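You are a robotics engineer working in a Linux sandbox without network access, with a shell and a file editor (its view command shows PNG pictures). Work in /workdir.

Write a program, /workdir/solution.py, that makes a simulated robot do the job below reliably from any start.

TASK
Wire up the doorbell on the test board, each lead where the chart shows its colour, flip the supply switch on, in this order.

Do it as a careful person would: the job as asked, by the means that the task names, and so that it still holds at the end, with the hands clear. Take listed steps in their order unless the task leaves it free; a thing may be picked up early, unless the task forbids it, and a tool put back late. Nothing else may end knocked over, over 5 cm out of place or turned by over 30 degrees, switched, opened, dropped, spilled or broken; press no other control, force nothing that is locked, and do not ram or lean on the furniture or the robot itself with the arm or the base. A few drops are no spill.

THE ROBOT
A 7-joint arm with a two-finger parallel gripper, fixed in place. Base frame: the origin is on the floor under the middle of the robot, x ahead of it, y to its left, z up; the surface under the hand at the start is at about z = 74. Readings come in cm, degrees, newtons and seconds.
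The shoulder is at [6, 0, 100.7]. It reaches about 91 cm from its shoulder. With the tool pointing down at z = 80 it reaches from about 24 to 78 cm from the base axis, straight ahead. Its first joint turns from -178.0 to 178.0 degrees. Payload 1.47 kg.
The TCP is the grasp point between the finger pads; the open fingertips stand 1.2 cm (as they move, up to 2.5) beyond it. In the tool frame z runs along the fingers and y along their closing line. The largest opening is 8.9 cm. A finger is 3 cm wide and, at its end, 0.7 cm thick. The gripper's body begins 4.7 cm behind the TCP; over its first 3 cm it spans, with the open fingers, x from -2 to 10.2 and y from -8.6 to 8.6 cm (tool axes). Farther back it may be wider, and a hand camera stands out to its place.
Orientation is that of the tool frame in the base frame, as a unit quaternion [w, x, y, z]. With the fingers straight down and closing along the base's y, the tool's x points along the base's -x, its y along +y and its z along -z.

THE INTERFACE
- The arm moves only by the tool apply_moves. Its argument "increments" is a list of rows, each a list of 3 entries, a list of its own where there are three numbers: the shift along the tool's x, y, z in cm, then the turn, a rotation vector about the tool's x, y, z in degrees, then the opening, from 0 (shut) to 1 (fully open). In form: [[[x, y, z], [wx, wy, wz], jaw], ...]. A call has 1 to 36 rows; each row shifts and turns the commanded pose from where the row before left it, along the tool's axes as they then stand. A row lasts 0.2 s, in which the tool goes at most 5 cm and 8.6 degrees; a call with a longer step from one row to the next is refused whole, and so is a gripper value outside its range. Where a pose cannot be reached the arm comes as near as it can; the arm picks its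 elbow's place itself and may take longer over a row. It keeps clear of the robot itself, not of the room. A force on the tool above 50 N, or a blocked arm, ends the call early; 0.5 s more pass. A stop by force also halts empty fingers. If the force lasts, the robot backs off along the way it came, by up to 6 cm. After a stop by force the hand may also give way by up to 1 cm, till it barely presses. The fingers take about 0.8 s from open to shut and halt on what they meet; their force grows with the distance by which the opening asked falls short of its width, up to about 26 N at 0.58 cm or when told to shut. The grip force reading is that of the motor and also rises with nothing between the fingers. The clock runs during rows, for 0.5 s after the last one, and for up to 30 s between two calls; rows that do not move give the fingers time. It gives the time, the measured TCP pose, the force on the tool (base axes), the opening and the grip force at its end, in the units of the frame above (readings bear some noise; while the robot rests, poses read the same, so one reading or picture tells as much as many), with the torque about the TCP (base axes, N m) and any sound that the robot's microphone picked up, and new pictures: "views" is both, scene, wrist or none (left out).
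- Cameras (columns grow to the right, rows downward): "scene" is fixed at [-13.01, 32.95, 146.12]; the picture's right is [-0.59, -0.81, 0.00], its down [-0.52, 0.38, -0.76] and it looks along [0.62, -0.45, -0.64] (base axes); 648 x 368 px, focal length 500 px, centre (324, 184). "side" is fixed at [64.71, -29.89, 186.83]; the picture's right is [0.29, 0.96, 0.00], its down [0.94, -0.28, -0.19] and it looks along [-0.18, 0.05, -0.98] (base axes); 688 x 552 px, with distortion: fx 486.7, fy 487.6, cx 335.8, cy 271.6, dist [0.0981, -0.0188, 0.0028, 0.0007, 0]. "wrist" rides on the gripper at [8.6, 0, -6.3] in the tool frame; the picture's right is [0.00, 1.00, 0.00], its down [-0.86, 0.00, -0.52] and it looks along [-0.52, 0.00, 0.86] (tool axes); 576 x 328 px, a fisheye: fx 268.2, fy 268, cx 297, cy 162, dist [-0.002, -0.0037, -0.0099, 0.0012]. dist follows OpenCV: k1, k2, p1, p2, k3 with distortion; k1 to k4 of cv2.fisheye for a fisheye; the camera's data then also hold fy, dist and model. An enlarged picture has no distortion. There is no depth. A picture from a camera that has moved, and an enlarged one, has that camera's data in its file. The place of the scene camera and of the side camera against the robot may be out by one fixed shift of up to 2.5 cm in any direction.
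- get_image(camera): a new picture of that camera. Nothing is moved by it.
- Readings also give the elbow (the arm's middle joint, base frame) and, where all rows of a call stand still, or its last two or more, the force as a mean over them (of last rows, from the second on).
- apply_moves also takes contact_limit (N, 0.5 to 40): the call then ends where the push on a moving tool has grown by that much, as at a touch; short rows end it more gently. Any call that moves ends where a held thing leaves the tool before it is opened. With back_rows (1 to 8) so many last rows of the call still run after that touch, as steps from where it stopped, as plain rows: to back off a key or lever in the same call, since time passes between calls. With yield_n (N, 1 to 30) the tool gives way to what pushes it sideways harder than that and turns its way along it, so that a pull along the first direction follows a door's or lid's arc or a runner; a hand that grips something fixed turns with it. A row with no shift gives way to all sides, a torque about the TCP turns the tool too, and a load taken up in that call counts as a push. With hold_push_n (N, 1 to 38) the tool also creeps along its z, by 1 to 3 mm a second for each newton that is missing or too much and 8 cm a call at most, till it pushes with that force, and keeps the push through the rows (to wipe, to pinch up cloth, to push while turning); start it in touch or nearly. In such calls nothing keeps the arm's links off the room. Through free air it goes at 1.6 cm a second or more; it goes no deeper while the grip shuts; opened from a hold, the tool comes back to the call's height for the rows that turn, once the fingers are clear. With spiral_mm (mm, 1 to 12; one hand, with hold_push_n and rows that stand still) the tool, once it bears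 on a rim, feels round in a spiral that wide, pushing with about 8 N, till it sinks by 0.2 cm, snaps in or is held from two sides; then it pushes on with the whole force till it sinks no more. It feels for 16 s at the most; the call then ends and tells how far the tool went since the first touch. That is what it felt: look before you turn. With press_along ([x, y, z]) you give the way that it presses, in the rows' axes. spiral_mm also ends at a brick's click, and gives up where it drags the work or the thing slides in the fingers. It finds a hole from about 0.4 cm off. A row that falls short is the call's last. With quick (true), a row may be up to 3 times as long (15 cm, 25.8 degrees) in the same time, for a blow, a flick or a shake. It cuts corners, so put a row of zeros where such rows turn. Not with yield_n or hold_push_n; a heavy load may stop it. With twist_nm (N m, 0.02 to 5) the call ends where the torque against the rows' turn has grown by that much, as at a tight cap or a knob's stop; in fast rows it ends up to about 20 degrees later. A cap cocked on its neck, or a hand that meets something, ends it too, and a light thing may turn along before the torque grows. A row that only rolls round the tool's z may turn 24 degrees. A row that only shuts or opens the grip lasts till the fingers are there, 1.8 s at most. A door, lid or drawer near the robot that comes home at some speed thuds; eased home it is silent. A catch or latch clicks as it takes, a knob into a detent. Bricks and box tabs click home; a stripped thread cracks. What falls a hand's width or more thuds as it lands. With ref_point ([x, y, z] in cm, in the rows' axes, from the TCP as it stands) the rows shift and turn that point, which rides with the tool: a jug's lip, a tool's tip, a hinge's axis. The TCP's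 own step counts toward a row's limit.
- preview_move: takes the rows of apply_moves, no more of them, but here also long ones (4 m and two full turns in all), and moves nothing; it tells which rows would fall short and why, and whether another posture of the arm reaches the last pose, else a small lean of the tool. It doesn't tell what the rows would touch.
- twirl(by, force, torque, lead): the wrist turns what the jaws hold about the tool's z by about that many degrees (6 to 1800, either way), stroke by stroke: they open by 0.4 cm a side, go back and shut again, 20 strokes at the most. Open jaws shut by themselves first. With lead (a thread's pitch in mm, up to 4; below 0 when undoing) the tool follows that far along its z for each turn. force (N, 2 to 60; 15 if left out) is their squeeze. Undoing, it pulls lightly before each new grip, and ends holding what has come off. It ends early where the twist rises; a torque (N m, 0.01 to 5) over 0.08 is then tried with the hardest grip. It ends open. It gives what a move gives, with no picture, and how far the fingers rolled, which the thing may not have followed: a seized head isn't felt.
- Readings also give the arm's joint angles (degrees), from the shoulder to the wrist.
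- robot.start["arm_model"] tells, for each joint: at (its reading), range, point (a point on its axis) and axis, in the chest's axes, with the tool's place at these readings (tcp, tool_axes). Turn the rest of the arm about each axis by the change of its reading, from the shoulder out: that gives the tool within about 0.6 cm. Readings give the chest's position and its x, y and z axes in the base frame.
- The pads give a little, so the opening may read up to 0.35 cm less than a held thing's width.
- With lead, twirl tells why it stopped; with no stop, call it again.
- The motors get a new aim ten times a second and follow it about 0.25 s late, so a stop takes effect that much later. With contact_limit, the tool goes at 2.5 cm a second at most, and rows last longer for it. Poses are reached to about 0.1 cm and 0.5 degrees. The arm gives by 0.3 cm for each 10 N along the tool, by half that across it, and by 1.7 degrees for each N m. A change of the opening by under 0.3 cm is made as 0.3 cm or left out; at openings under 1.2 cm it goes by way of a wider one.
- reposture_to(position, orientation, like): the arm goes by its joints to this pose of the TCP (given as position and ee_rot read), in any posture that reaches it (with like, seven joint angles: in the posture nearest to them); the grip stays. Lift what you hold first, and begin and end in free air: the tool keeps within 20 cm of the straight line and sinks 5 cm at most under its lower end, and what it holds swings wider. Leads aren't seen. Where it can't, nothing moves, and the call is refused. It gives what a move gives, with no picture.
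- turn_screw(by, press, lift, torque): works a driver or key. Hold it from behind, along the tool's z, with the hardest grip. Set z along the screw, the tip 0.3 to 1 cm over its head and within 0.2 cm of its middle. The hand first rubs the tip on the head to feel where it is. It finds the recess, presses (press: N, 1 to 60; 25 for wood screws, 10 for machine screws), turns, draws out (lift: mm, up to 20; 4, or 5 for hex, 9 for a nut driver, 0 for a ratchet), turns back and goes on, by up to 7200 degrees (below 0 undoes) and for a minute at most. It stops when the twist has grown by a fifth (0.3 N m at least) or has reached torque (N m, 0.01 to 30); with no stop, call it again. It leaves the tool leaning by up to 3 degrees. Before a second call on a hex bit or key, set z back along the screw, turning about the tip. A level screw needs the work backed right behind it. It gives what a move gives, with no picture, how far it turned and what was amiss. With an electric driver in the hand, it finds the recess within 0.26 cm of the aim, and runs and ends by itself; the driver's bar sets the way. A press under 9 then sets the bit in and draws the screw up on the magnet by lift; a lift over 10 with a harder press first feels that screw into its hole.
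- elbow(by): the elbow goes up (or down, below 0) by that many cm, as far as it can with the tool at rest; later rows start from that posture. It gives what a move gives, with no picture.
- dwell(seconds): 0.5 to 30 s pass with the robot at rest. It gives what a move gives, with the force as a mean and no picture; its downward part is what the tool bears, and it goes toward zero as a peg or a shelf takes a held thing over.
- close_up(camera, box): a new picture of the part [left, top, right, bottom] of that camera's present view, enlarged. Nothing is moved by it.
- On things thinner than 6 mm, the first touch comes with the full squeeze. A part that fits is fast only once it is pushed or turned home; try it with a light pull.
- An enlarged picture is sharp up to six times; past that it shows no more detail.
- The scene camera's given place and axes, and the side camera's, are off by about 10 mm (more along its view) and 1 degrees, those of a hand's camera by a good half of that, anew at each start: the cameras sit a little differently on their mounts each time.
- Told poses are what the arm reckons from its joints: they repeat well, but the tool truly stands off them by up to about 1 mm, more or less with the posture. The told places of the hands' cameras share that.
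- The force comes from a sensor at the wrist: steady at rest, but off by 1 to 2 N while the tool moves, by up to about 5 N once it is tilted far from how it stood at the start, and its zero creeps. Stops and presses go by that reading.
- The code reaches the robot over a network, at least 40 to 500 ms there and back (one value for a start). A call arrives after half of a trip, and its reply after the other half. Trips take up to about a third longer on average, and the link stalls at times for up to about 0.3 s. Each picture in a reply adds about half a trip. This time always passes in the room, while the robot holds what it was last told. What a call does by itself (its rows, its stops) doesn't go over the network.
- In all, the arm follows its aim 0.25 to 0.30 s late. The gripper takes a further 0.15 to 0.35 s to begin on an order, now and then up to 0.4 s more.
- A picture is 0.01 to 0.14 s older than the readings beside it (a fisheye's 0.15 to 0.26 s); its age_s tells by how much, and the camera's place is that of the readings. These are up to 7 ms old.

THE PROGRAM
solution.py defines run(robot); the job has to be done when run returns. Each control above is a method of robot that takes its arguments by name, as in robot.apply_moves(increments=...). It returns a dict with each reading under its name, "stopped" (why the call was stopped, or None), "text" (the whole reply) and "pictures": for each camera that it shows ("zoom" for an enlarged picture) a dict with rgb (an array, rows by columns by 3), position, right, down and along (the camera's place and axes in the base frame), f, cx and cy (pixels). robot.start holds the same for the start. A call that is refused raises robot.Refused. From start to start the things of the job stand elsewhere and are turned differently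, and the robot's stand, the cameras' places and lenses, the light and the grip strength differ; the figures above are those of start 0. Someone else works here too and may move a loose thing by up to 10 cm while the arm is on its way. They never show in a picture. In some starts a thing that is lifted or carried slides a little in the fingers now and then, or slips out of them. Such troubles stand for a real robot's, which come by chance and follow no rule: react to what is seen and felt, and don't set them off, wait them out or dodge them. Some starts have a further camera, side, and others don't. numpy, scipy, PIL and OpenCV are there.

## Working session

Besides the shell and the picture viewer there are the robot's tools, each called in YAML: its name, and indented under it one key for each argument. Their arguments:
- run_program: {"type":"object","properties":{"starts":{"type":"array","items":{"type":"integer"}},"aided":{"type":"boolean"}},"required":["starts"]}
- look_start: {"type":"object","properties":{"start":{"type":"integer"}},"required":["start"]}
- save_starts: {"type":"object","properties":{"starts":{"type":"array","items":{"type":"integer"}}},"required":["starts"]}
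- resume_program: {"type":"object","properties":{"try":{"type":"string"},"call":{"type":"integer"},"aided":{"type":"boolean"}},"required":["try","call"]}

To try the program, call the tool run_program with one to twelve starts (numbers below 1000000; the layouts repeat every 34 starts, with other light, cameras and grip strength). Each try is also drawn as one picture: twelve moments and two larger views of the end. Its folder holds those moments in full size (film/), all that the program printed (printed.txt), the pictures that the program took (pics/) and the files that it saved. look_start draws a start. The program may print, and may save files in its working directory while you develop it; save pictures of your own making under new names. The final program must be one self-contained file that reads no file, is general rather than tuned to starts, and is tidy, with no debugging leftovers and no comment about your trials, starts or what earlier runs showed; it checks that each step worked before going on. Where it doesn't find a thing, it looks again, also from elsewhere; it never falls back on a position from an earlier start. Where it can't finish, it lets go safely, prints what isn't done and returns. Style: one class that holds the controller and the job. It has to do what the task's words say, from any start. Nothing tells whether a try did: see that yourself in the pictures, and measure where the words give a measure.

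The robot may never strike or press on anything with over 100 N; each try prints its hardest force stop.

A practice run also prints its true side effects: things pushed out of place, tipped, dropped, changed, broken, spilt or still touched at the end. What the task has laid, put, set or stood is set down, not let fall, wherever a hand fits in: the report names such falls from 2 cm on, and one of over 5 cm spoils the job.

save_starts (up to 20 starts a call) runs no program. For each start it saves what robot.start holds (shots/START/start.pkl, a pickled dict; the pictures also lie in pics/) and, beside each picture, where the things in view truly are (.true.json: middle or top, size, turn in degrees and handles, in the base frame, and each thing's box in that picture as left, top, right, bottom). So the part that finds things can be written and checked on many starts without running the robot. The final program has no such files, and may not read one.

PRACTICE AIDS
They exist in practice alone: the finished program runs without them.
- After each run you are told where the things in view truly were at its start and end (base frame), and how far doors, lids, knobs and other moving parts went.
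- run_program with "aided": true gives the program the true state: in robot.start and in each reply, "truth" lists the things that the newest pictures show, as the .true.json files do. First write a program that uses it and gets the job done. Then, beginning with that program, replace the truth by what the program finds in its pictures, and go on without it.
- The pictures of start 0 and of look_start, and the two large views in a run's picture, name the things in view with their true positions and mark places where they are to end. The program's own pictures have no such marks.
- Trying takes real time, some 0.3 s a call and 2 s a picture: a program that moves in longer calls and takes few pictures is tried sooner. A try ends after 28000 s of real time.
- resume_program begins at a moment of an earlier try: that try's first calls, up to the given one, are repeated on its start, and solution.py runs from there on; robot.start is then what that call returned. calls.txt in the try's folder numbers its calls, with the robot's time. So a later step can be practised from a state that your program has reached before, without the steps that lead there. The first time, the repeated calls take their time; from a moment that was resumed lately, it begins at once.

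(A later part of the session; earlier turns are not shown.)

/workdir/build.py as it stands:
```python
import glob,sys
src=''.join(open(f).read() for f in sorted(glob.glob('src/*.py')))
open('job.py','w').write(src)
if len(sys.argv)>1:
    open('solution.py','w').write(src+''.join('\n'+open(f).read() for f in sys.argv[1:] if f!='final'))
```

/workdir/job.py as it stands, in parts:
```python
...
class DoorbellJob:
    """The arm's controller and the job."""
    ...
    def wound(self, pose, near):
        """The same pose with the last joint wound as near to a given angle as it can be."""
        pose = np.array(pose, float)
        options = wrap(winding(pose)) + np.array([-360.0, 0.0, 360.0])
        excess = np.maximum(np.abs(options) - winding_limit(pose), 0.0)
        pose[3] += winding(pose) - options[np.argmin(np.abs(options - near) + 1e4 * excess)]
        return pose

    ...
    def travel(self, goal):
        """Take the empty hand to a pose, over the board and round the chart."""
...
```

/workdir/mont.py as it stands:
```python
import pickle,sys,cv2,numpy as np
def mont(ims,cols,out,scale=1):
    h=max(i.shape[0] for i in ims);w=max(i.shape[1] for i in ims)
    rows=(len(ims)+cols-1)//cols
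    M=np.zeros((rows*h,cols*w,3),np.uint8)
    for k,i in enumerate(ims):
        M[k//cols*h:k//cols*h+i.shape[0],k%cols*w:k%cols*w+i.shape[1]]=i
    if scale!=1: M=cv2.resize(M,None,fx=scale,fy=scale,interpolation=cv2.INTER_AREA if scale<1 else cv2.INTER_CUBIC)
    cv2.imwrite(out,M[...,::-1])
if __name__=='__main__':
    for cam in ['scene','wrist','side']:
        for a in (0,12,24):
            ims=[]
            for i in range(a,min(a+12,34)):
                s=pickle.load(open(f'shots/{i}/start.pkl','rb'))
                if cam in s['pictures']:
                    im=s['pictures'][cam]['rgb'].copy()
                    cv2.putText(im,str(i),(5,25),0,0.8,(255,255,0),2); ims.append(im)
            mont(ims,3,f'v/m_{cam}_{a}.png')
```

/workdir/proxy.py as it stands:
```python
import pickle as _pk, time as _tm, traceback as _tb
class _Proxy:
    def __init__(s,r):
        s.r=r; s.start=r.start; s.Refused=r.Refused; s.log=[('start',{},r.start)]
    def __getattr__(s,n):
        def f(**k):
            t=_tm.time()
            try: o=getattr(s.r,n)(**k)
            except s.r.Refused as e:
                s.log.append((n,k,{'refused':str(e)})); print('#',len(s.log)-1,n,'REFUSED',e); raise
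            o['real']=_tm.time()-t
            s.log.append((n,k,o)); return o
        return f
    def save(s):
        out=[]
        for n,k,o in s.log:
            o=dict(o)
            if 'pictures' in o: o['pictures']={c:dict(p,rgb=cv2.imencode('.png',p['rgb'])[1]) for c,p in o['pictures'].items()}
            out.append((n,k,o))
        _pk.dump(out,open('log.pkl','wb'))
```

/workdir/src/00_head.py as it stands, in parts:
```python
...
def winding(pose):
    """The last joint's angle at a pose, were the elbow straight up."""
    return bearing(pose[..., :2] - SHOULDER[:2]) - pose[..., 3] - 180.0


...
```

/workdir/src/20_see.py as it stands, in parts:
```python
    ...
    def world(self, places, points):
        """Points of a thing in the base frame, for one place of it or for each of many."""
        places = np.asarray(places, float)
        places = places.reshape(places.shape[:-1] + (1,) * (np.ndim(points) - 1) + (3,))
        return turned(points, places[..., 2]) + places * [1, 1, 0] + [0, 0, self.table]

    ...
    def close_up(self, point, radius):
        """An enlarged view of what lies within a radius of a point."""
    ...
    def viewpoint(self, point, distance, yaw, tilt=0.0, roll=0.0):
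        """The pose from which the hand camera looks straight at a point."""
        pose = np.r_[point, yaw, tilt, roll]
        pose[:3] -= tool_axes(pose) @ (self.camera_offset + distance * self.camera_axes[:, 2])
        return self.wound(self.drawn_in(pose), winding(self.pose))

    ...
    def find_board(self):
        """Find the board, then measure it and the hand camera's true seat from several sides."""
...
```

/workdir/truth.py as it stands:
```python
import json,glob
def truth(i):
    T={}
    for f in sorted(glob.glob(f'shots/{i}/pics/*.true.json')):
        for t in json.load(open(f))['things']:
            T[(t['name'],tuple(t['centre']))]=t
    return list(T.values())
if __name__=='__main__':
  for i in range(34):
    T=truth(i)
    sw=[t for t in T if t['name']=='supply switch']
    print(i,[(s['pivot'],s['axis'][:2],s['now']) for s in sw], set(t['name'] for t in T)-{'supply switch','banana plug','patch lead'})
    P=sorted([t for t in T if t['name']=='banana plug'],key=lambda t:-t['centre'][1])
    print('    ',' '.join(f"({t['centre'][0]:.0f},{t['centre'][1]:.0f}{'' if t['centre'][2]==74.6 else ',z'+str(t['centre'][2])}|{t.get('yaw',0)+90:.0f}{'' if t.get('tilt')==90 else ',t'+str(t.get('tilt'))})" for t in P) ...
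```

View /workdir/v/a.png

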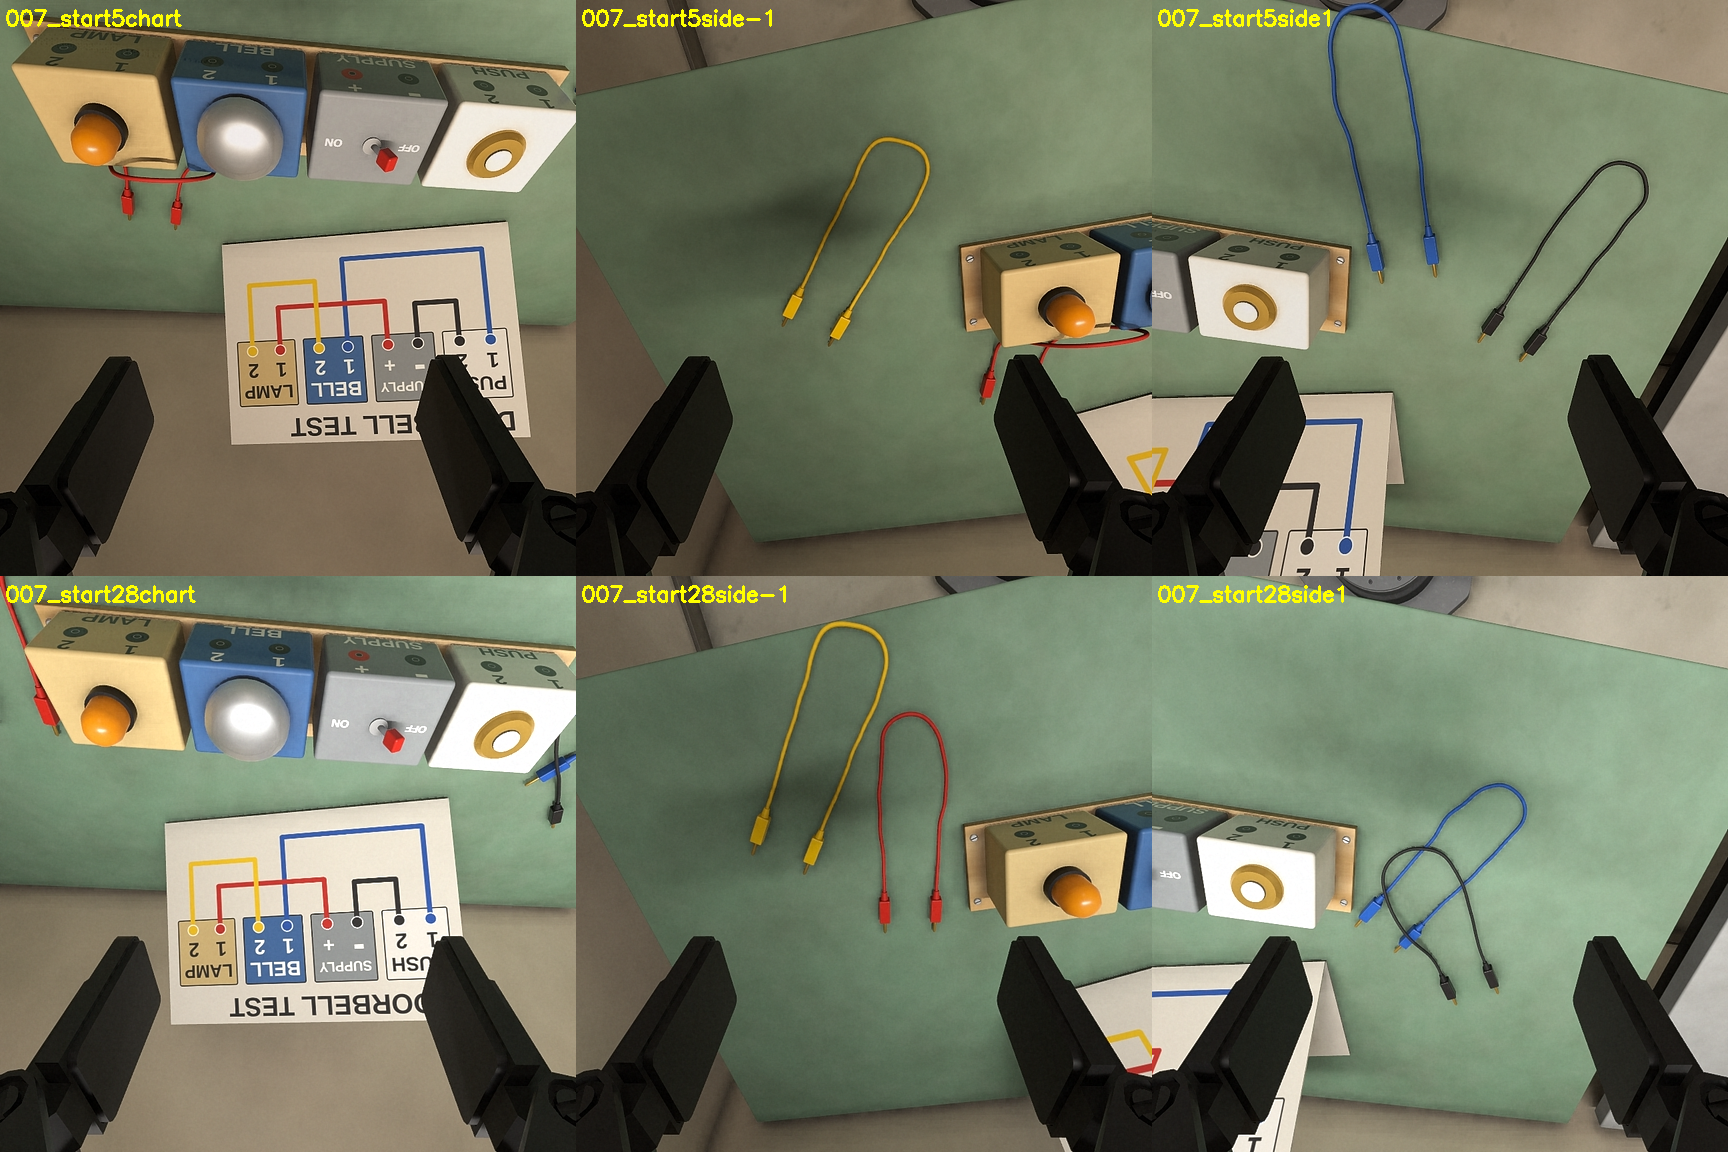

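```bash
cd /workdir; python3 - <<'E'
from truth import truth
import numpy as np
names=set()
for i in range(34):
    T=truth(i)
    names|={t['name'] for t in T}
    sw=[t for t in T if t['name']=='supply switch'][0]
    b=np.array(sw['pivot'][:2])-[4.2,5.7]
    P=sorted([t for t in T if t['name']=='banana plug'],key=lambda t:-t['centre'][1])
    print(i,np.round(b).astype(int),' '.join(f"{t['centre'][0]-b[0]:.0f},{t['centre'][1]-b[1]:.0f}|{t.get('yaw',0)+90:.0f}" for t in P))
print(names)
print([t for t in truth(0) if t['name'] not in('banana plug',)][:3])
E
cat runs/007_start5/printed.txt | tail -8
```

```text
0 [ 52 -16] 8,48|-35 4,43|-35 10,36|0 10,30|0 22,-26|-6 22,-33|-6 4,-42|11 5,-48|11
1 [ 48 -11] 10,48|7 11,42|7 2,34|-9 1,28|-9 12,-26|14 14,-32|19 11,-40|-33 7,-45|-24
2 [58 -1] 4,45|-1 4,39|-1 15,34|-27 12,28|-27 18,-28|15 21,-34|20 13,-40|-24 10,-45|-25
3 [58 -6] 9,45|8 10,40|14 20,33|-13 18,27|-16 21,-29|11 1,-30|-11 22,-36|11 0,-36|-11
4 [52 -1] 15,44|-37 11,39|-37 11,32|-12 10,26|-12 22,-28|-15 -2,-32|23 20,-34|-15 1,-38|23
5 [48 -6] 9,48|-19 7,42|-19 -1,33|17 1,27|17 22,-16|-14 20,-22|-14 8,-40|-38 4,-44|-38
6 [52 -1] 20,40|-1 20,34|-1 20,30|8 21,24|8 -2,-30|25 1,-36|25 14,-42|-5 14,-49|-5
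7 [63 -6] 6,34|-9 21,33|-9 4,28|-9 20,27|-9 16,-25|-28 13,-31|-28 8,-37|22 10,-43|22
8 [53 -1] 13,48|35 16,43|35 20,26|29 23,21|29 1,-27|-17 -1,-33|-17 -0,-38|-23 -3,-44|-23
9 [63  4] 4,45|2 4,39|2 23,26|11 24,20|11 6,-29|-4 5,-36|-4 -3,-42|22 -1,-48|22
10 [58 -1] 20,45|-21 18,39|-21 4,35|-11 2,29|-11 7,-26|15 6,-28|18 12,-39|-23 9,-46|-30
11 [ 52 -16] 17,42|2 18,36|9 20,30|-27 16,25|-18 11,-29|-5 10,-36|-5 2,-44|29 5,-49|29
12 [63 -1] -1,49|-3 -2,43|-3 14,34|39 18,29|39 7,-28|14 7,-32|12 17,-41|-13 15,-47|-16
13 [52  4] 11,49|-7 10,43|-7 13,34|-25 11,28|-25 17,-30|20 19,-36|19 1,-40|34 4,-45|34
14 [48 -1] 7,49|-9 6,43|-9 14,37|-29 12,32|-29 7,-29|-21 5,-35|-19 16,-37|-21 14,-43|-21
15 [53  4] 23,37|-28 2,34|-5 20,32|-28 1,28|-5 2,-28|-27 -1,-34|-27 1,-39|11 2,-45|11
16 [ 48 -11] 20,41|21 22,35|21 2,34|-6 2,28|-6 22,-21|19 24,-27|19 14,-35|36 17,-40|35
17 [ 58 -11] -2,39|4 12,37|-13 -1,32|4 10,31|-13 10,-29|-9 23,-30|-19 10,-35|-9 21,-36|-19
18 [63 -6] 0,50|2 1,44|2 11,37|-13 10,31|-13 9,-29|10 12,-35|14 6,-40|-17 4,-46|-19
19 [58  4] 0,43|8 15,38|-6 1,37|9 14,32|-6 13,-27|12 14,-33|12 0,-38|-10 -1,-44|-11
20 [58  4] 15,43|33 19,38|32 21,32|-1 20,26|2 8,-27|7 9,-33|7 19,-41|-36 15,-46|-36
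21 [ 48 -16] 15,44|1 15,37|1 -1,33|-3 -1,27|-3 4,-29|-2 4,-36|-2 13,-43|-2 12,-49|-2
22 [48  4] 7,47|-23 5,41|-23 7,35|-17 5,29|-17 19,-20|-29 16,-25|-29 15,-41|-1 15,-47|-1
23 [53 -6] -1,44|13 0,38|13 6,34|3 6,28|3 14,-29|-15 13,-35|-15 -1,-38|25 2,-44|25
24 [48 -1] 4,46|-19 2,40|-19 -3,34|-11 -4,27|-11 14,-28|-34 11,-33|-34 17,-39|-35 13,-44|-35
25 [58 -6] 4,49|-13 3,43|-13 11,35|-22 9,29|-22 18,-22|-34 14,-27|-34 22,-33|9 23,-39|9
26 [58 -1] -3,46|36 1,41|36 20,24|-1 20,18|-1 7,-27|-3 7,-33|-3 3,-41|30 6,-46|30
27 [58 -6] 23,44|-4 23,38|-4 -2,35|14 -1,29|14 19,-23|-31 16,-29|-31 18,-39|-33 15,-44|-33
28 [ 48 -11] 18,44|30 22,38|30 14,32|-32 11,26|-32 10,-28|-8 9,-34|-8 0,-41|-34 -3,-46|-34
29 [48 -1] 23,40|-27 20,34|-27 -1,34|-31 -4,28|-31 1,-28|14 2,-34|14 15,-40|-3 15,-46|-3
30 [58 -1] 17,48|-38 13,43|-38 7,33|6 8,27|6 23,-25|7 24,-32|8 19,-39|-5 19,-45|-14
31 [58 -1] 13,46|19 15,40|19 12,36|-9 11,30|-7 16,-18|9 17,-24|9 16,-36|0 16,-42|0
32 [58  4] 7,48|-5 6,42|-5 10,35|-20 7,29|-20 11,-29|-2 10,-34|0 13,-43|-23 10,-49|-26
33 [52 -1] 10,50|-27 8,44|-27 12,37|-8 12,31|-8 11,-29|-17 9,-35|-17 18,-41|-16 16,-47|-16
{'wiring chart', 'patch lead', 'banana plug', 'supply switch'}
[{'name': 'patch lead', 'centre': [47.6, 36.7, 74.3], 'corners': [[42.8, 43.5, 74.2], [39.5, 39.8, 74.2], [54.4, 28.2, 74.6], [57.9, 33.3, 74.6]], 'top_z': 74.6, 'box': [438, 82, 517, 178]}, {'name': 'patch lead', 'centre': [48.9, 17.1, 74.3], 'corners': [[59.4, 20.1, 74.6], [40.8, 19.6, 74.2], [40.6, 15.2, 74.2], [59.3, 13.9, 74.6]], 'top_z': 74.6, 'box': [364, 79, 418, 187]}, {'name': 'patch lead', 'centre': [61.5, -45.2, 74.3], 'corners': [[72.2, -42.2, 74.6], [53.2, -43.6, 74.2], [53.0, -47.7, 74.2], [71.6, -48.4, 74.6]], 'top_z': 74.6, 'box': [76, 154, 122, 227]}]
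CAL [ 0.24  0.17 -0.32  0.26  0.14  0.2 ] [47.47 -5.98  0.11] 74.01 11
[  41.  -39.  103. -370.   -5.    0.] [-42.7  13.2  -4.8  89.6  -2.   81.3 142.8]
[ 41.  27. 103.  10.  -5.  -0.] [   9.1   -3.1   27.   109.     3.6   78.5 -154.9]
stops [] real 24
```

```bash
cd /workdir; python3 - <<'E'
from truth import truth
import numpy as np
for i in range(34):
    T=truth(i)
    sw=[t for t in T if t['name']=='supply switch'][0]
    b=np.array(sw['pivot'][:2])-[4.2,5.7]
    c=[t for t in T if t['name']=='wiring chart'][0]
    if i<3: print(c)
    print(i,np.round(np.array(c['centre'][:2])-b,1),c['centre'][2],c.get('size'),c.get('yaw'),end=' | ')
E
cat > collect.py <<'E'
def run(robot):
    r=_Proxy(robot); j=DoorbellJob(r); out={}
    try:
        j.find_board()
        print('CAL',np.round(j.mount_error,2),np.round(j.board,2),round(j.table,2),len(r.log))
        out=dict(mount=j.mount_error,board=j.board,table=j.table,gains=j.gains,views={})
        def keep(n,v): out['views'][n]=(dict(v.picture,rgb=cv2.imencode('.png',v.picture['rgb'])[1]),v.pose,v.width)
        side=np.sign(winding(j.pose))
        t=j.world(j.board,[24,0,10]); j.travel(j.viewpoint(t+[0,0,10],42,side*5,32)); keep('chart',j.close_up(t,40))
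        for s in (-side,side):
            t=j.world(j.board,[9,s*35,0]); j.travel(j.viewpoint(t,38,s*10,-5) if s==-side else j.wound(j.viewpoint(t,38,s*10,-5),-s*180)); keep(f'side{int(s)}',j.close_up(t,40))
    finally:
        r.save(); _pk.dump(out,open('out.pkl','wb'))
        print('stops',[o['stopped'] for n,k,o in r.log if o.get('stopped')])
E
python3 build.py proxy.py collect.py
```

```text
Traceback (most recent call last):
  File "<stdin>", line 7, in <module>
IndexError: list index out of range
```

run_program:
  starts: [1,2,3,7,9,10,11,12,22,25,26,31]
  aided: true

```text
start 1: the program ran to its end; ended at 29 s after 18 calls; force stops 0; side effects: none; picture: runs/008_start1/film.png
truly, at the start (base frame, cm): patch lead middle [45.2, 32.6, 74.3]; banana plug middle [58.0, 37.4, 74.6], turned -83.0 degrees; banana plug middle [58.7, 31.2, 74.6], turned -83.0 degrees; patch lead middle [35.6, 21.9, 74.3]; banana plug middle [49.1, 23.0, 74.6], turned -99.0 degrees; banana plug middle [48.2, 16.9, 74.6], turned -99.0 degrees; patch lead middle [47.6, -43.8, 74.5]; banana plug middle [59.2, -37.0, 74.6], turned -76.0 degrees; banana plug middle [61.3, -42.8, 74.6], turned -71.0 degrees; patch lead middle [45.3, -46.6, 74.3]; banana plug middle [58.5, -50.7, 74.7], turned -123.0 degrees; banana plug middle [54.7, -56.0, 74.6], turned -114.0 degrees; supply switch middle [51.8, -4.3, 84.0], turned to -26.0 degrees (shut -26.0, open 26.0)
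truly, at the end (base frame, cm): patch lead middle [45.2, 32.6, 74.3]; banana plug middle [58.0, 37.4, 74.6], turned -83.0 degrees; banana plug middle [58.7, 31.2, 74.6], turned -83.0 degrees; patch lead middle [35.6, 21.9, 74.3]; banana plug middle [49.1, 23.0, 74.6], turned -99.0 degrees; banana plug middle [48.2, 16.9, 74.6], turned -99.0 degrees; patch lead middle [47.6, -43.8, 74.5]; banana plug middle [59.2, -37.0, 74.6], turned -76.0 degrees; banana plug middle [61.3, -42.8, 74.6], turned -71.0 degrees; patch lead middle [45.3, -46.6, 74.3]; banana plug middle [58.5, -50.7, 74.7], turned -123.0 degrees; banana plug middle [54.7, -56.0, 74.6], turned -114.0 degrees; supply switch middle [51.8, -4.3, 84.0], turned to -26.0 degrees (shut -26.0, open 26.0); wiring chart middle [73.5, -9.6, 87.3], turned -82.0 degrees
truly, parts that move: supply switch turns from -26 (shut) to 26 (open) degrees: -26 at the start, -26 to -26 on the way, -26 at the end
CAL [-0.41  0.33  0.49  0.05  0.09  0.3 ] [ 4.752e+01 -1.080e+01 -4.000e-02] 73.96 11
stops []

start 2: the program crashed; ended at 23 s after 16 calls; force stops 0; side effects: none; picture: runs/008_start2/film.png
truly, at the start (base frame, cm): patch lead middle [48.3, 41.6, 74.3]; banana plug middle [61.6, 44.4, 74.6], turned -91.0 degrees; banana plug middle [61.5, 38.2, 74.6], turned -91.0 degrees; patch lead middle [58.4, 33.9, 74.3]; banana plug middle [72.3, 32.9, 74.6], turned -117.0 degrees; banana plug middle [69.5, 27.4, 74.6], turned -117.0 degrees; patch lead middle [64.5, -36.7, 74.4]; banana plug middle [75.2, -29.5, 74.6], turned -75.0 degrees; banana plug middle [78.6, -34.9, 74.6], turned -70.0 degrees; patch lead middle [56.9, -37.8, 74.3]; banana plug middle [70.2, -40.7, 74.7], turned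 -114.0 degrees; banana plug middle [67.5, -46.3, 74.6], turned -115.0 degrees; supply switch middle [61.7, 5.7, 84.0], turned to -26.0 degrees (shut -26.0, open 26.0)
truly, at the end (base frame, cm): patch lead middle [48.3, 41.6, 74.3]; banana plug middle [61.6, 44.4, 74.6], turned -91.0 degrees; banana plug middle [61.5, 38.2, 74.6], turned -91.0 degrees; patch lead middle [58.4, 33.9, 74.3]; banana plug middle [72.3, 32.9, 74.6], turned -117.0 degrees; banana plug middle [69.5, 27.4, 74.6], turned -117.0 degrees; patch lead middle [64.5, -36.7, 74.4]; banana plug middle [75.2, -29.5, 74.6], turned -75.0 degrees; banana plug middle [78.6, -34.9, 74.6], turned -70.0 degrees; patch lead middle [56.9, -37.8, 74.3]; banana plug middle [70.2, -40.7, 74.7], turned -114.0 degrees; banana plug middle [67.5, -46.3, 74.6], turned -115.0 degrees; supply switch middle [61.7, 5.7, 84.0], turned to -26.0 degrees (shut -26.0, open 26.0); wiring chart middle [89.0, 11.5, 87.3], turned -96.0 degrees
truly, parts that move: supply switch turns from -26 (shut) to 26 (open) degrees: -26 at the start, -26 to -26 on the way, -26 at the end
stops []
Traceback (most recent call last):
  File "solution.py", line 487, in run
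    j.find_board()
    ~~~~~~~~~~~~^^
  File "solution.py", line 460, in find_board
    raise RuntimeError("the board's sockets cannot be measured")
RuntimeError: the board's sockets cannot be measured

start 3: the program ran to its end; ended at 40 s after 22 calls; force stops 0; side effects: none; picture: runs/008_start3/film.png
truly, at the start (base frame, cm): patch lead middle [53.9, 34.5, 74.3]; banana plug middle [66.9, 39.3, 74.6], turned -82.0 degrees; banana plug middle [67.0, 33.5, 74.7], turned -76.0 degrees; patch lead middle [63.9, 27.0, 74.4]; banana plug middle [77.3, 26.9, 74.6], turned -103.0 degrees; banana plug middle [76.0, 20.7, 74.6], turned -106.0 degrees; patch lead middle [45.1, -36.4, 74.3]; banana plug middle [58.6, -35.8, 74.6], turned -101.0 degrees; banana plug middle [57.5, -41.9, 74.6], turned -101.0 degrees; patch lead middle [66.9, -42.4, 74.3]; banana plug middle [78.8, -35.4, 74.6], turned -79.0 degrees; banana plug middle [80.0, -41.5, 74.6], turned -79.0 degrees; supply switch middle [61.7, 0.7, 84.0], turned to -26.0 degrees (shut -26.0, open 26.0)
truly, at the end (base frame, cm): patch lead middle [53.9, 34.5, 74.3]; banana plug middle [66.9, 39.3, 74.6], turned -82.0 degrees; banana plug middle [67.0, 33.5, 74.7], turned -76.0 degrees; patch lead middle [63.9, 27.0, 74.4]; banana plug middle [77.3, 26.9, 74.6], turned -103.0 degrees; banana plug middle [76.0, 20.7, 74.6], turned -106.0 degrees; patch lead middle [45.1, -36.4, 74.3]; banana plug middle [58.6, -35.8, 74.6], turned -101.0 degrees; banana plug middle [57.5, -41.9, 74.6], turned -101.0 degrees; patch lead middle [66.9, -42.4, 74.3]; banana plug middle [78.8, -35.4, 74.6], turned -79.0 degrees; banana plug middle [80.0, -41.5, 74.6], turned -79.0 degrees;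 supply switch middle [61.7, 0.7, 84.0], turned to -26.0 degrees (shut -26.0, open 26.0)
truly, parts that move: supply switch turns from -26 (shut) to 26 (open) degrees: -26 at the start, -26 to -26 on the way, -26 at the end
CAL [ 0.26  0.03 -0.84 -0.22  0.73  0.07] [57.56 -6.06 -0.13] 74.06 15
stops []

start 7: the program ran to its end; ended at 31 s after 18 calls; force stops 0; side effects: none; picture: runs/008_start7/film.png
truly, at the start (base frame, cm): patch lead middle [70.2, 26.3, 74.3]; banana plug middle [83.7, 27.4, 74.6], turned -99.0 degrees; banana plug middle [82.8, 21.3, 74.6], turned -99.0 degrees; patch lead middle [54.6, 26.8, 74.3]; banana plug middle [68.1, 27.7, 74.7], turned -99.0 degrees; banana plug middle [67.1, 21.6, 74.6], turned -99.0 degrees; patch lead middle [64.2, -32.6, 74.3]; banana plug middle [78.1, -31.4, 74.6], turned -118.0 degrees; banana plug middle [75.2, -36.8, 74.6], turned -118.0 degrees; patch lead middle [59.3, -51.0, 74.3]; banana plug middle [70.3, -43.1, 74.6], turned -68.0 degrees; banana plug middle [72.6, -48.9, 74.6], turned -68.0 degrees; supply switch middle [66.8, 0.7, 84.0], turned to -26.0 degrees (shut -26.0, open 26.0)
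truly, at the end (base frame, cm): patch lead middle [70.2, 26.3, 74.3]; banana plug middle [83.7, 27.4, 74.6], turned -99.0 degrees; banana plug middle [82.8, 21.3, 74.6], turned -99.0 degrees; patch lead middle [54.6, 26.8, 74.3]; banana plug middle [68.1, 27.7, 74.7], turned -99.0 degrees; banana plug middle [67.1, 21.6, 74.6], turned -99.0 degrees; patch lead middle [64.2, -32.6, 74.3]; banana plug middle [78.1, -31.4, 74.6], turned -118.0 degrees; banana plug middle [75.2, -36.8, 74.6], turned -118.0 degrees; patch lead middle [59.3, -51.0, 74.3]; banana plug middle [70.3, -43.1, 74.6], turned -68.0 degrees; banana plug middle [72.6, -48.9, 74.6], turned -68.0 degrees; supply switch middle [66.8, 0.7, 84.0], turned to -26.0 degrees (shut -26.0, open 26.0)
truly, parts that move: supply switch turns from -26 (shut) to 26 (open) degrees: -26 at the start, -26 to -26 on the way, -26 at the end
CAL [-0.15  0.11  0.12  0.35  1.04  0.17] [62.52 -5.87  0.26] 73.99 11
stops []

start 9: the program ran to its end; ended at 35 s after 20 calls; force stops 0; side effects: none; picture: runs/008_start9/film.png
truly, at the start (base frame, cm): patch lead middle [53.1, 45.6, 74.3]; banana plug middle [66.2, 49.2, 74.6], turned -88.0 degrees; banana plug middle [66.4, 43.0, 74.6], turned -88.0 degrees; patch lead middle [73.9, 30.0, 74.3]; banana plug middle [85.5, 30.2, 74.6], turned -79.0 degrees; banana plug middle [86.6, 24.1, 74.6], turned -79.0 degrees; patch lead middle [54.9, -27.6, 74.3]; banana plug middle [68.3, -25.4, 74.6], turned -94.0 degrees; banana plug middle [67.9, -31.6, 74.6], turned -94.0 degrees; patch lead middle [48.2, -46.4, 74.3]; banana plug middle [59.2, -38.5, 74.6], turned -68.0 degrees; banana plug middle [61.6, -44.2, 74.6], turned -68.0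 degrees; supply switch middle [66.8, 10.7, 84.0], turned to -26.0 degrees (shut -26.0, open 26.0)
truly, at the end (base frame, cm): patch lead middle [53.1, 45.6, 74.3]; banana plug middle [66.2, 49.2, 74.6], turned -88.0 degrees; banana plug middle [66.4, 43.0, 74.6], turned -88.0 degrees; patch lead middle [73.9, 30.0, 74.3]; banana plug middle [85.5, 30.2, 74.6], turned -79.0 degrees; banana plug middle [86.6, 24.1, 74.6], turned -79.0 degrees; patch lead middle [54.9, -27.6, 74.3]; banana plug middle [68.3, -25.4, 74.6], turned -94.0 degrees; banana plug middle [67.9, -31.6, 74.6], turned -94.0 degrees; patch lead middle [48.2, -46.4, 74.3]; banana plug middle [59.2, -38.5, 74.6], turned -68.0 degrees; banana plug middle [61.6, -44.2, 74.6], turned -68.0 degrees; supply switch middle [66.8, 10.7, 84.0], turned to -26.0 degrees (shut -26.0, open 26.0)
truly, parts that move: supply switch turns from -26 (shut) to 26 (open) degrees: -26 at the start, -26 to -26 on the way, -26 at the end
CAL [-0.    0.21  0.16  0.47  0.07  0.23] [6.262e+01 3.940e+00 4.000e-02] 74.08 13
stops []

start 10: the program ran to its end; ended at 30 s after 18 calls; force stops 0; side effects: none; picture: runs/008_start10/film.png
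truly, at the start (base frame, cm): patch lead middle [64.5, 45.8, 74.3]; banana plug middle [78.0, 44.1, 74.6], turned -111.0 degrees; banana plug middle [75.8, 38.3, 74.6], turned -111.0 degrees; patch lead middle [47.5, 33.1, 74.3]; banana plug middle [61.1, 33.8, 74.6], turned -101.0 degrees; banana plug middle [59.9, 27.7, 74.6], turned -101.0 degrees; patch lead middle [51.8, -31.7, 74.5]; banana plug middle [64.5, -26.9, 74.6], turned -75.0 degrees; banana plug middle [63.9, -28.6, 74.8], turned -72.0 degrees; patch lead middle [55.8, -37.6, 74.3]; banana plug middle [69.0, -39.6, 74.6], turned -113.0 degrees; banana plug middle [66.4, -46.7, 74.6], turned -120.0 degrees; supply switch middle [61.7, 5.7, 84.0], turned to -26.0 degrees (shut -26.0, open 26.0)
truly, at the end (base frame, cm): patch lead middle [64.5, 45.8, 74.3]; banana plug middle [78.0, 44.1, 74.6], turned -111.0 degrees; banana plug middle [75.8, 38.3, 74.6], turned -111.0 degrees; patch lead middle [47.5, 33.1, 74.3]; banana plug middle [61.1, 33.8, 74.6], turned -101.0 degrees; banana plug middle [59.9, 27.7, 74.6], turned -101.0 degrees; patch lead middle [51.8, -31.7, 74.5]; banana plug middle [64.5, -26.9, 74.6], turned -75.0 degrees; banana plug middle [63.9, -28.6, 74.8], turned -72.0 degrees; patch lead middle [55.8, -37.6, 74.3]; banana plug middle [69.0, -39.6, 74.6], turned -113.0 degrees; banana plug middle [66.4, -46.7, 74.6], turned -120.0 degrees; supply switch middle [61.7, 5.7, 84.0], turned to -26.0 degrees (shut -26.0, open 26.0); wiring chart middle [87.3, -9.5, 87.3], turned -95.0 degrees
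truly, parts that move: supply switch turns from -26 (shut) to 26 (open) degrees: -26 at the start, -26 to -26 on the way, -26 at the end
CAL [-0.12  0.29  0.86  0.49  0.    0.1 ] [57.59 -1.01 -0.22] 74.01 11
stops []

start 11: the program ran to its end; ended at 32 s after 20 calls; force stops 0; side effects: none; picture: runs/008_start11/film.png
truly, at the start (base frame, cm): patch lead middle [57.2, 20.8, 74.3]; banana plug middle [69.5, 25.9, 74.6], turned -88.0 degrees; banana plug middle [70.8, 19.8, 74.7], turned -81.0 degrees; patch lead middle [58.7, 16.9, 74.4]; banana plug middle [72.7, 13.7, 74.6], turned -117.0 degrees; banana plug middle [68.4, 8.6, 74.6], turned -108.0 degrees; patch lead middle [49.9, -47.4, 74.3]; banana plug middle [63.3, -45.4, 74.6], turned -95.0 degrees; banana plug middle [62.8, -51.6, 74.6], turned -95.0 degrees; patch lead middle [44.3, -69.1, 74.3]; banana plug middle [54.4, -60.0, 74.6], turned -61.0 degrees; banana plug middle [57.4, -65.4, 74.6], turned -61.0 degrees; supply switch middle [56.7, -9.3, 84.0], turned to -26.0 degrees (shut -26.0, open 26.0)
truly, at the end (base frame, cm): patch lead middle [57.2, 20.8, 74.3]; banana plug middle [69.5, 25.9, 74.6], turned -88.0 degrees; banana plug middle [70.8, 19.8, 74.7], turned -81.0 degrees; patch lead middle [58.7, 16.9, 74.4]; banana plug middle [72.7, 13.7, 74.6], turned -117.0 degrees; banana plug middle [68.4, 8.6, 74.6], turned -108.0 degrees; patch lead middle [49.9, -47.4, 74.3]; banana plug middle [63.3, -45.4, 74.6], turned -95.0 degrees; banana plug middle [62.8, -51.6, 74.6], turned -95.0 degrees; patch lead middle [44.3, -69.1, 74.3]; banana plug middle [54.4, -60.0, 74.6], turned -61.0 degrees; banana plug middle [57.4, -65.4, 74.6], turned -61.0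 degrees; supply switch middle [56.7, -9.3, 84.0], turned to -26.0 degrees (shut -26.0, open 26.0); wiring chart middle [82.4, -21.5, 87.3], turned -83.0 degrees
truly, parts that move: supply switch turns from -26 (shut) to 26 (open) degrees: -26 at the start, -26 to -26 on the way, -26 at the end
CAL [-0.33  0.7   1.05 -0.35  0.4   0.79] [ 52.53 -16.17  -0.13] 74.0 13
stops []

start 12: the program ran to its end; ended at 31 s after 18 calls; force stops 0; side effects: none; picture: runs/008_start12/film.png
truly, at the start (base frame, cm): patch lead middle [47.8, 45.9, 74.3]; banana plug middle [61.1, 48.4, 74.6], turned -93.0 degrees; banana plug middle [60.8, 42.2, 74.6], turned -93.0 degrees; patch lead middle [66.5, 26.5, 74.3]; banana plug middle [76.7, 32.8, 74.6], turned -51.0 degrees; banana plug middle [80.5, 27.9, 74.6], turned -51.0 degrees; patch lead middle [56.8, -33.6, 74.3]; banana plug middle [69.6, -29.1, 74.6], turned -76.0 degrees; banana plug middle [69.9, -32.9, 74.6], turned -78.0 degrees; patch lead middle [65.9, -41.5, 74.3]; banana plug middle [79.5, -42.0, 74.6], turned -103.0 degrees; banana plug middle [77.8, -48.0, 74.6], turned -106.0 degrees; supply switch middle [66.8, 5.7, 84.0], turned to -26.0 degrees (shut -26.0, open 26.0)
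truly, at the end (base frame, cm): patch lead middle [47.8, 45.9, 74.3]; banana plug middle [61.1, 48.4, 74.6], turned -93.0 degrees; banana plug middle [60.8, 42.2, 74.6], turned -93.0 degrees; patch lead middle [66.5, 26.5, 74.3]; banana plug middle [76.7, 32.8, 74.6], turned -51.0 degrees; banana plug middle [80.5, 27.9, 74.6], turned -51.0 degrees; patch lead middle [56.8, -33.6, 74.3]; banana plug middle [69.9, -32.9, 74.6], turned -78.0 degrees; patch lead middle [65.9, -41.5, 74.3]; banana plug middle [79.5, -42.0, 74.6], turned -103.0 degrees; banana plug middle [77.8, -48.0, 74.6], turned -106.0 degrees; supply switch middle [66.8, 5.7, 84.0], turned to -26.0 degrees (shut -26.0, open 26.0)
truly, parts that move: supply switch turns from -26 (shut) to 26 (open) degrees: -26 at the start, -26 to -26 on the way, -26 at the end
CAL [ 0.28  0.04 -0.87  0.23  0.2   0.01] [62.51 -1.1  -0.08] 74.08 11
stops []

start 22: the program ran to its end; ended at 34 s after 20 calls; force stops 0; side effects: none; picture: runs/008_start22/film.png
truly, at the start (base frame, cm): patch lead middle [41.5, 53.1, 74.3]; banana plug middle [54.8, 50.8, 74.6], turned -113.0 degrees; banana plug middle [52.4, 45.1, 74.6], turned -113.0 degrees; patch lead middle [40.7, 39.6, 74.3]; banana plug middle [54.2, 38.7, 74.6], turned -107.0 degrees; banana plug middle [52.4, 32.8, 74.6], turned -107.0 degrees; patch lead middle [56.1, -23.2, 74.3]; banana plug middle [66.5, -15.7, 74.6], turned -119.0 degrees; banana plug middle [63.5, -21.1, 74.6], turned -119.0 degrees; patch lead middle [49.0, -39.5, 74.3]; banana plug middle [62.3, -36.6, 74.6], turned -91.0 degrees; banana plug middle [62.1, -42.8, 74.6], turned -91.0 degrees; supply switch middle [51.8, 10.7, 84.0], turned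 to -26.0 degrees (shut -26.0, open 26.0)
truly, at the end (base frame, cm): patch lead middle [41.5, 53.1, 74.3]; banana plug middle [54.8, 50.8, 74.6], turned -113.0 degrees; banana plug middle [52.4, 45.1, 74.6], turned -113.0 degrees; patch lead middle [40.7, 39.6, 74.3]; banana plug middle [54.2, 38.7, 74.6], turned -107.0 degrees; banana plug middle [52.4, 32.8, 74.6], turned -107.0 degrees; patch lead middle [56.1, -23.2, 74.3]; banana plug middle [66.5, -15.7, 74.6], turned -119.0 degrees; banana plug middle [63.5, -21.1, 74.6], turned -119.0 degrees; patch lead middle [49.0, -39.5, 74.3]; banana plug middle [62.3, -36.6, 74.6], turned -91.0 degrees; banana plug middle [62.1, -42.8, 74.6], turned -91.0 degrees; supply switch middle [51.8, 10.7, 84.0], turned to -26.0 degrees (shut -26.0, open 26.0)
truly, parts that move: supply switch turns from -26 (shut) to 26 (open) degrees: -26 at the start, -26 to -26 on the way, -26 at the end
CAL [-0.6   0.6   1.05  0.1   0.25  0.  ] [4.749e+01 3.990e+00 2.000e-02] 74.0 13
stops []

start 25: the program ran to its end; ended at 31 s after 18 calls; force stops 0; side effects: none; picture: runs/008_start25/film.png
truly, at the start (base frame, cm): patch lead middle [48.1, 42.8, 74.3]; banana plug middle [61.7, 42.8, 74.6], turned -103.0 degrees; banana plug middle [60.3, 36.8, 74.6], turned -103.0 degrees; patch lead middle [55.5, 31.0, 74.3]; banana plug middle [68.9, 29.0, 74.6], turned -112.0 degrees; banana plug middle [66.6, 23.3, 74.6], turned -112.0 degrees; patch lead middle [63.1, -32.2, 74.3]; banana plug middle [75.4, -27.6, 74.6], turned -124.0 degrees; banana plug middle [71.9, -32.8, 74.7], turned -124.0 degrees; patch lead middle [66.8, -43.9, 74.3]; banana plug middle [79.4, -38.8, 74.6], turned -81.0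 degrees; banana plug middle [80.4, -44.9, 74.6], turned -81.0 degrees; supply switch middle [61.8, 0.7, 84.0], turned to -26.0 degrees (shut -26.0, open 26.0)
truly, at the end (base frame, cm): patch lead middle [48.1, 42.8, 74.3]; banana plug middle [61.7, 42.8, 74.6], turned -103.0 degrees; banana plug middle [60.3, 36.8, 74.6], turned -103.0 degrees; patch lead middle [55.5, 31.0, 74.3]; banana plug middle [68.9, 29.0, 74.6], turned -112.0 degrees; banana plug middle [66.6, 23.3, 74.6], turned -112.0 degrees; patch lead middle [63.1, -32.2, 74.3]; banana plug middle [75.4, -27.6, 74.6], turned -124.0 degrees; banana plug middle [71.9, -32.8, 74.7], turned -124.0 degrees; patch lead middle [66.8, -43.9, 74.3]; banana plug middle [79.4, -38.8, 74.6], turned -81.0 degrees; banana plug middle [80.4, -44.9, 74.6], turned -81.0 degrees; supply switch middle [61.8, 0.7, 84.0], turned to -26.0 degrees (shut -26.0, open 26.0)
truly, parts that move: supply switch turns from -26 (shut) to 26 (open) degrees: -26 at the start, -26 to -26 on the way, -26 at the end
CAL [ 0.14 -0.51 -0.51  0.11  0.61  0.67] [57.5  -5.96 -0.15] 74.08 11
stops []

start 26: the program ran to its end; ended at 39 s after 22 calls; force stops 0; side effects: none; picture: runs/008_start26/film.png
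truly, at the start (base frame, cm): patch lead middle [45.8, 34.3, 74.3]; banana plug middle [54.7, 44.6, 74.6], turned -54.0 degrees; banana plug middle [58.3, 39.6, 74.6], turned -54.0 degrees; patch lead middle [66.0, 20.5, 78.2]; banana plug middle [77.4, 23.0, 74.6], turned -91.0 degrees; banana plug middle [77.3, 16.8, 74.6], turned -91.0 degrees; patch lead middle [51.6, -30.5, 74.3]; banana plug middle [64.9, -28.1, 74.6], turned -93.0 degrees; banana plug middle [64.6, -34.3, 74.6], turned -93.0 degrees; patch lead middle [51.2, -50.9, 74.3]; banana plug middle [61.0, -41.6, 74.6], turned -60.0 degrees; banana plug middle [64.1, -46.9, 74.6], turned -60.0 degrees; supply switch middle [61.8, 5.7, 84.0], turned to -26.0 degrees (shut -26.0, open 26.0)
truly, at the end (base frame, cm): patch lead middle [45.8, 34.3, 74.3]; banana plug middle [54.7, 44.6, 74.6], turned -54.0 degrees; banana plug middle [58.3, 39.6, 74.6], turned -54.0 degrees; patch lead middle [66.0, 20.5, 78.2]; banana plug middle [77.4, 23.0, 74.6], turned -91.0 degrees; banana plug middle [77.3, 16.8, 74.6], turned -91.0 degrees; patch lead middle [51.6, -30.5, 74.3]; banana plug middle [64.9, -28.1, 74.6], turned -93.0 degrees; banana plug middle [64.6, -34.3, 74.6], turned -93.0 degrees; patch lead middle [51.2, -50.9, 74.3]; banana plug middle [61.0, -41.6, 74.6], turned -60.0 degrees; banana plug middle [64.1, -46.9, 74.6], turned -60.0 degrees; supply switch middle [61.8, 5.7, 84.0], turned to -26.0 degrees (shut -26.0, open 26.0)
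truly, parts that move: supply switch turns from -26 (shut) to 26 (open) degrees: -26 at the start, -26 to -26 on the way, -26 at the end
CAL [ 0.35 -0.01  0.07  0.1  -0.28  0.21] [57.49 -1.03  0.07] 74.01 15
stops []

start 31: the program ran to its end; ended at 48 s after 27 calls; force stops 0; side effects: none; picture: runs/008_start31/film.png
truly, at the start (base frame, cm): patch lead middle [58.9, 37.9, 74.3]; banana plug middle [70.5, 45.0, 74.6], turned -71.0 degrees; banana plug middle [72.4, 39.2, 74.6], turned -71.0 degrees; patch lead middle [56.1, 33.2, 74.3]; banana plug middle [69.5, 34.8, 74.7], turned -99.0 degrees; banana plug middle [68.8, 28.6, 74.6], turned -97.0 degrees; patch lead middle [62.4, -27.1, 74.7]; banana plug middle [73.3, -18.6, 74.6], turned -81.0 degrees; banana plug middle [74.3, -24.7, 74.6], turned -81.0 degrees; patch lead middle [60.8, -40.0, 74.3]; banana plug middle [74.0, -36.9, 74.6], turned -90.0 degrees; banana plug middle [74.0, -43.1, 74.6], turned -90.0 degrees; supply switch middle [61.7, 5.7, 84.0], turned to -26.0 degrees (shut -26.0, open 26.0)
truly, at the end (base frame, cm): patch lead middle [58.9, 37.9, 74.3]; banana plug middle [70.5, 45.0, 74.6], turned -71.0 degrees; banana plug middle [72.4, 39.2, 74.6], turned -71.0 degrees; patch lead middle [56.1, 33.2, 74.3]; banana plug middle [69.5, 34.8, 74.7], turned -99.0 degrees; banana plug middle [68.8, 28.6, 74.6], turned -97.0 degrees; patch lead middle [62.4, -27.1, 74.7]; banana plug middle [73.3, -18.6, 74.6], turned -81.0 degrees; banana plug middle [74.3, -24.7, 74.6], turned -81.0 degrees; patch lead middle [60.8, -40.0, 74.3]; banana plug middle [74.0, -36.9, 74.6], turned -90.0 degrees; banana plug middle [74.0, -43.1, 74.6], turned -90.0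 degrees; supply switch middle [61.7, 5.7, 84.0], turned to -26.0 degrees (shut -26.0, open 26.0)
truly, parts that move: supply switch turns from -26 (shut) to 26 (open) degrees: -26 at the start, -26 to -26 on the way, -26 at the end
CAL [ 0.01 -0.32  0.91  0.27 -0.18 -0.12] [ 57.61 -12.31   0.08] 74.07 17
stops []
```

```bash
cd /workdir; cat > lp.py <<'E'
import pickle,sys,cv2,glob,numpy as np
from mont import mont
def load(r):
    L=pickle.load(open(f'runs/{r}/log.pkl','rb'))
    for n,k,o in L:
        for c,p in o.get('pictures',{}).items(): p['rgb']=cv2.imdecode(p['rgb'],1)
    return L
if __name__=='__main__':
    cols,sc=int(sys.argv[1]),float(sys.argv[2]); ims=[]
    for a in sys.argv[3:]:
        r,*sel=a.split(':'); L=load(r)
        lo,hi=0,9999; want=None
        if sel and '-' in sel[0]: lo,hi=map(int,sel[0].split('-'))
        elif sel: want=list(map(int,sel[0].split(',')))
        for i,(n,k,o) in enumerate(L):
            for c,p in o.get('pictures',{}).items():
                if c in('zoom','wrist') and lo<=i<=hi and (want is None or i in want):
                    im=p['rgb'].copy(); cv2.putText(im,f'{r[9:]}:{i}',(5,35),0,1.2,(255,255,0),3); ims.append(im)
    mont(ims,cols,'v/a.png',sc)
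E
python3 lp.py 5 0.55 008_start2:0-10 008_start31:0-10
```

```text
(no output)
```

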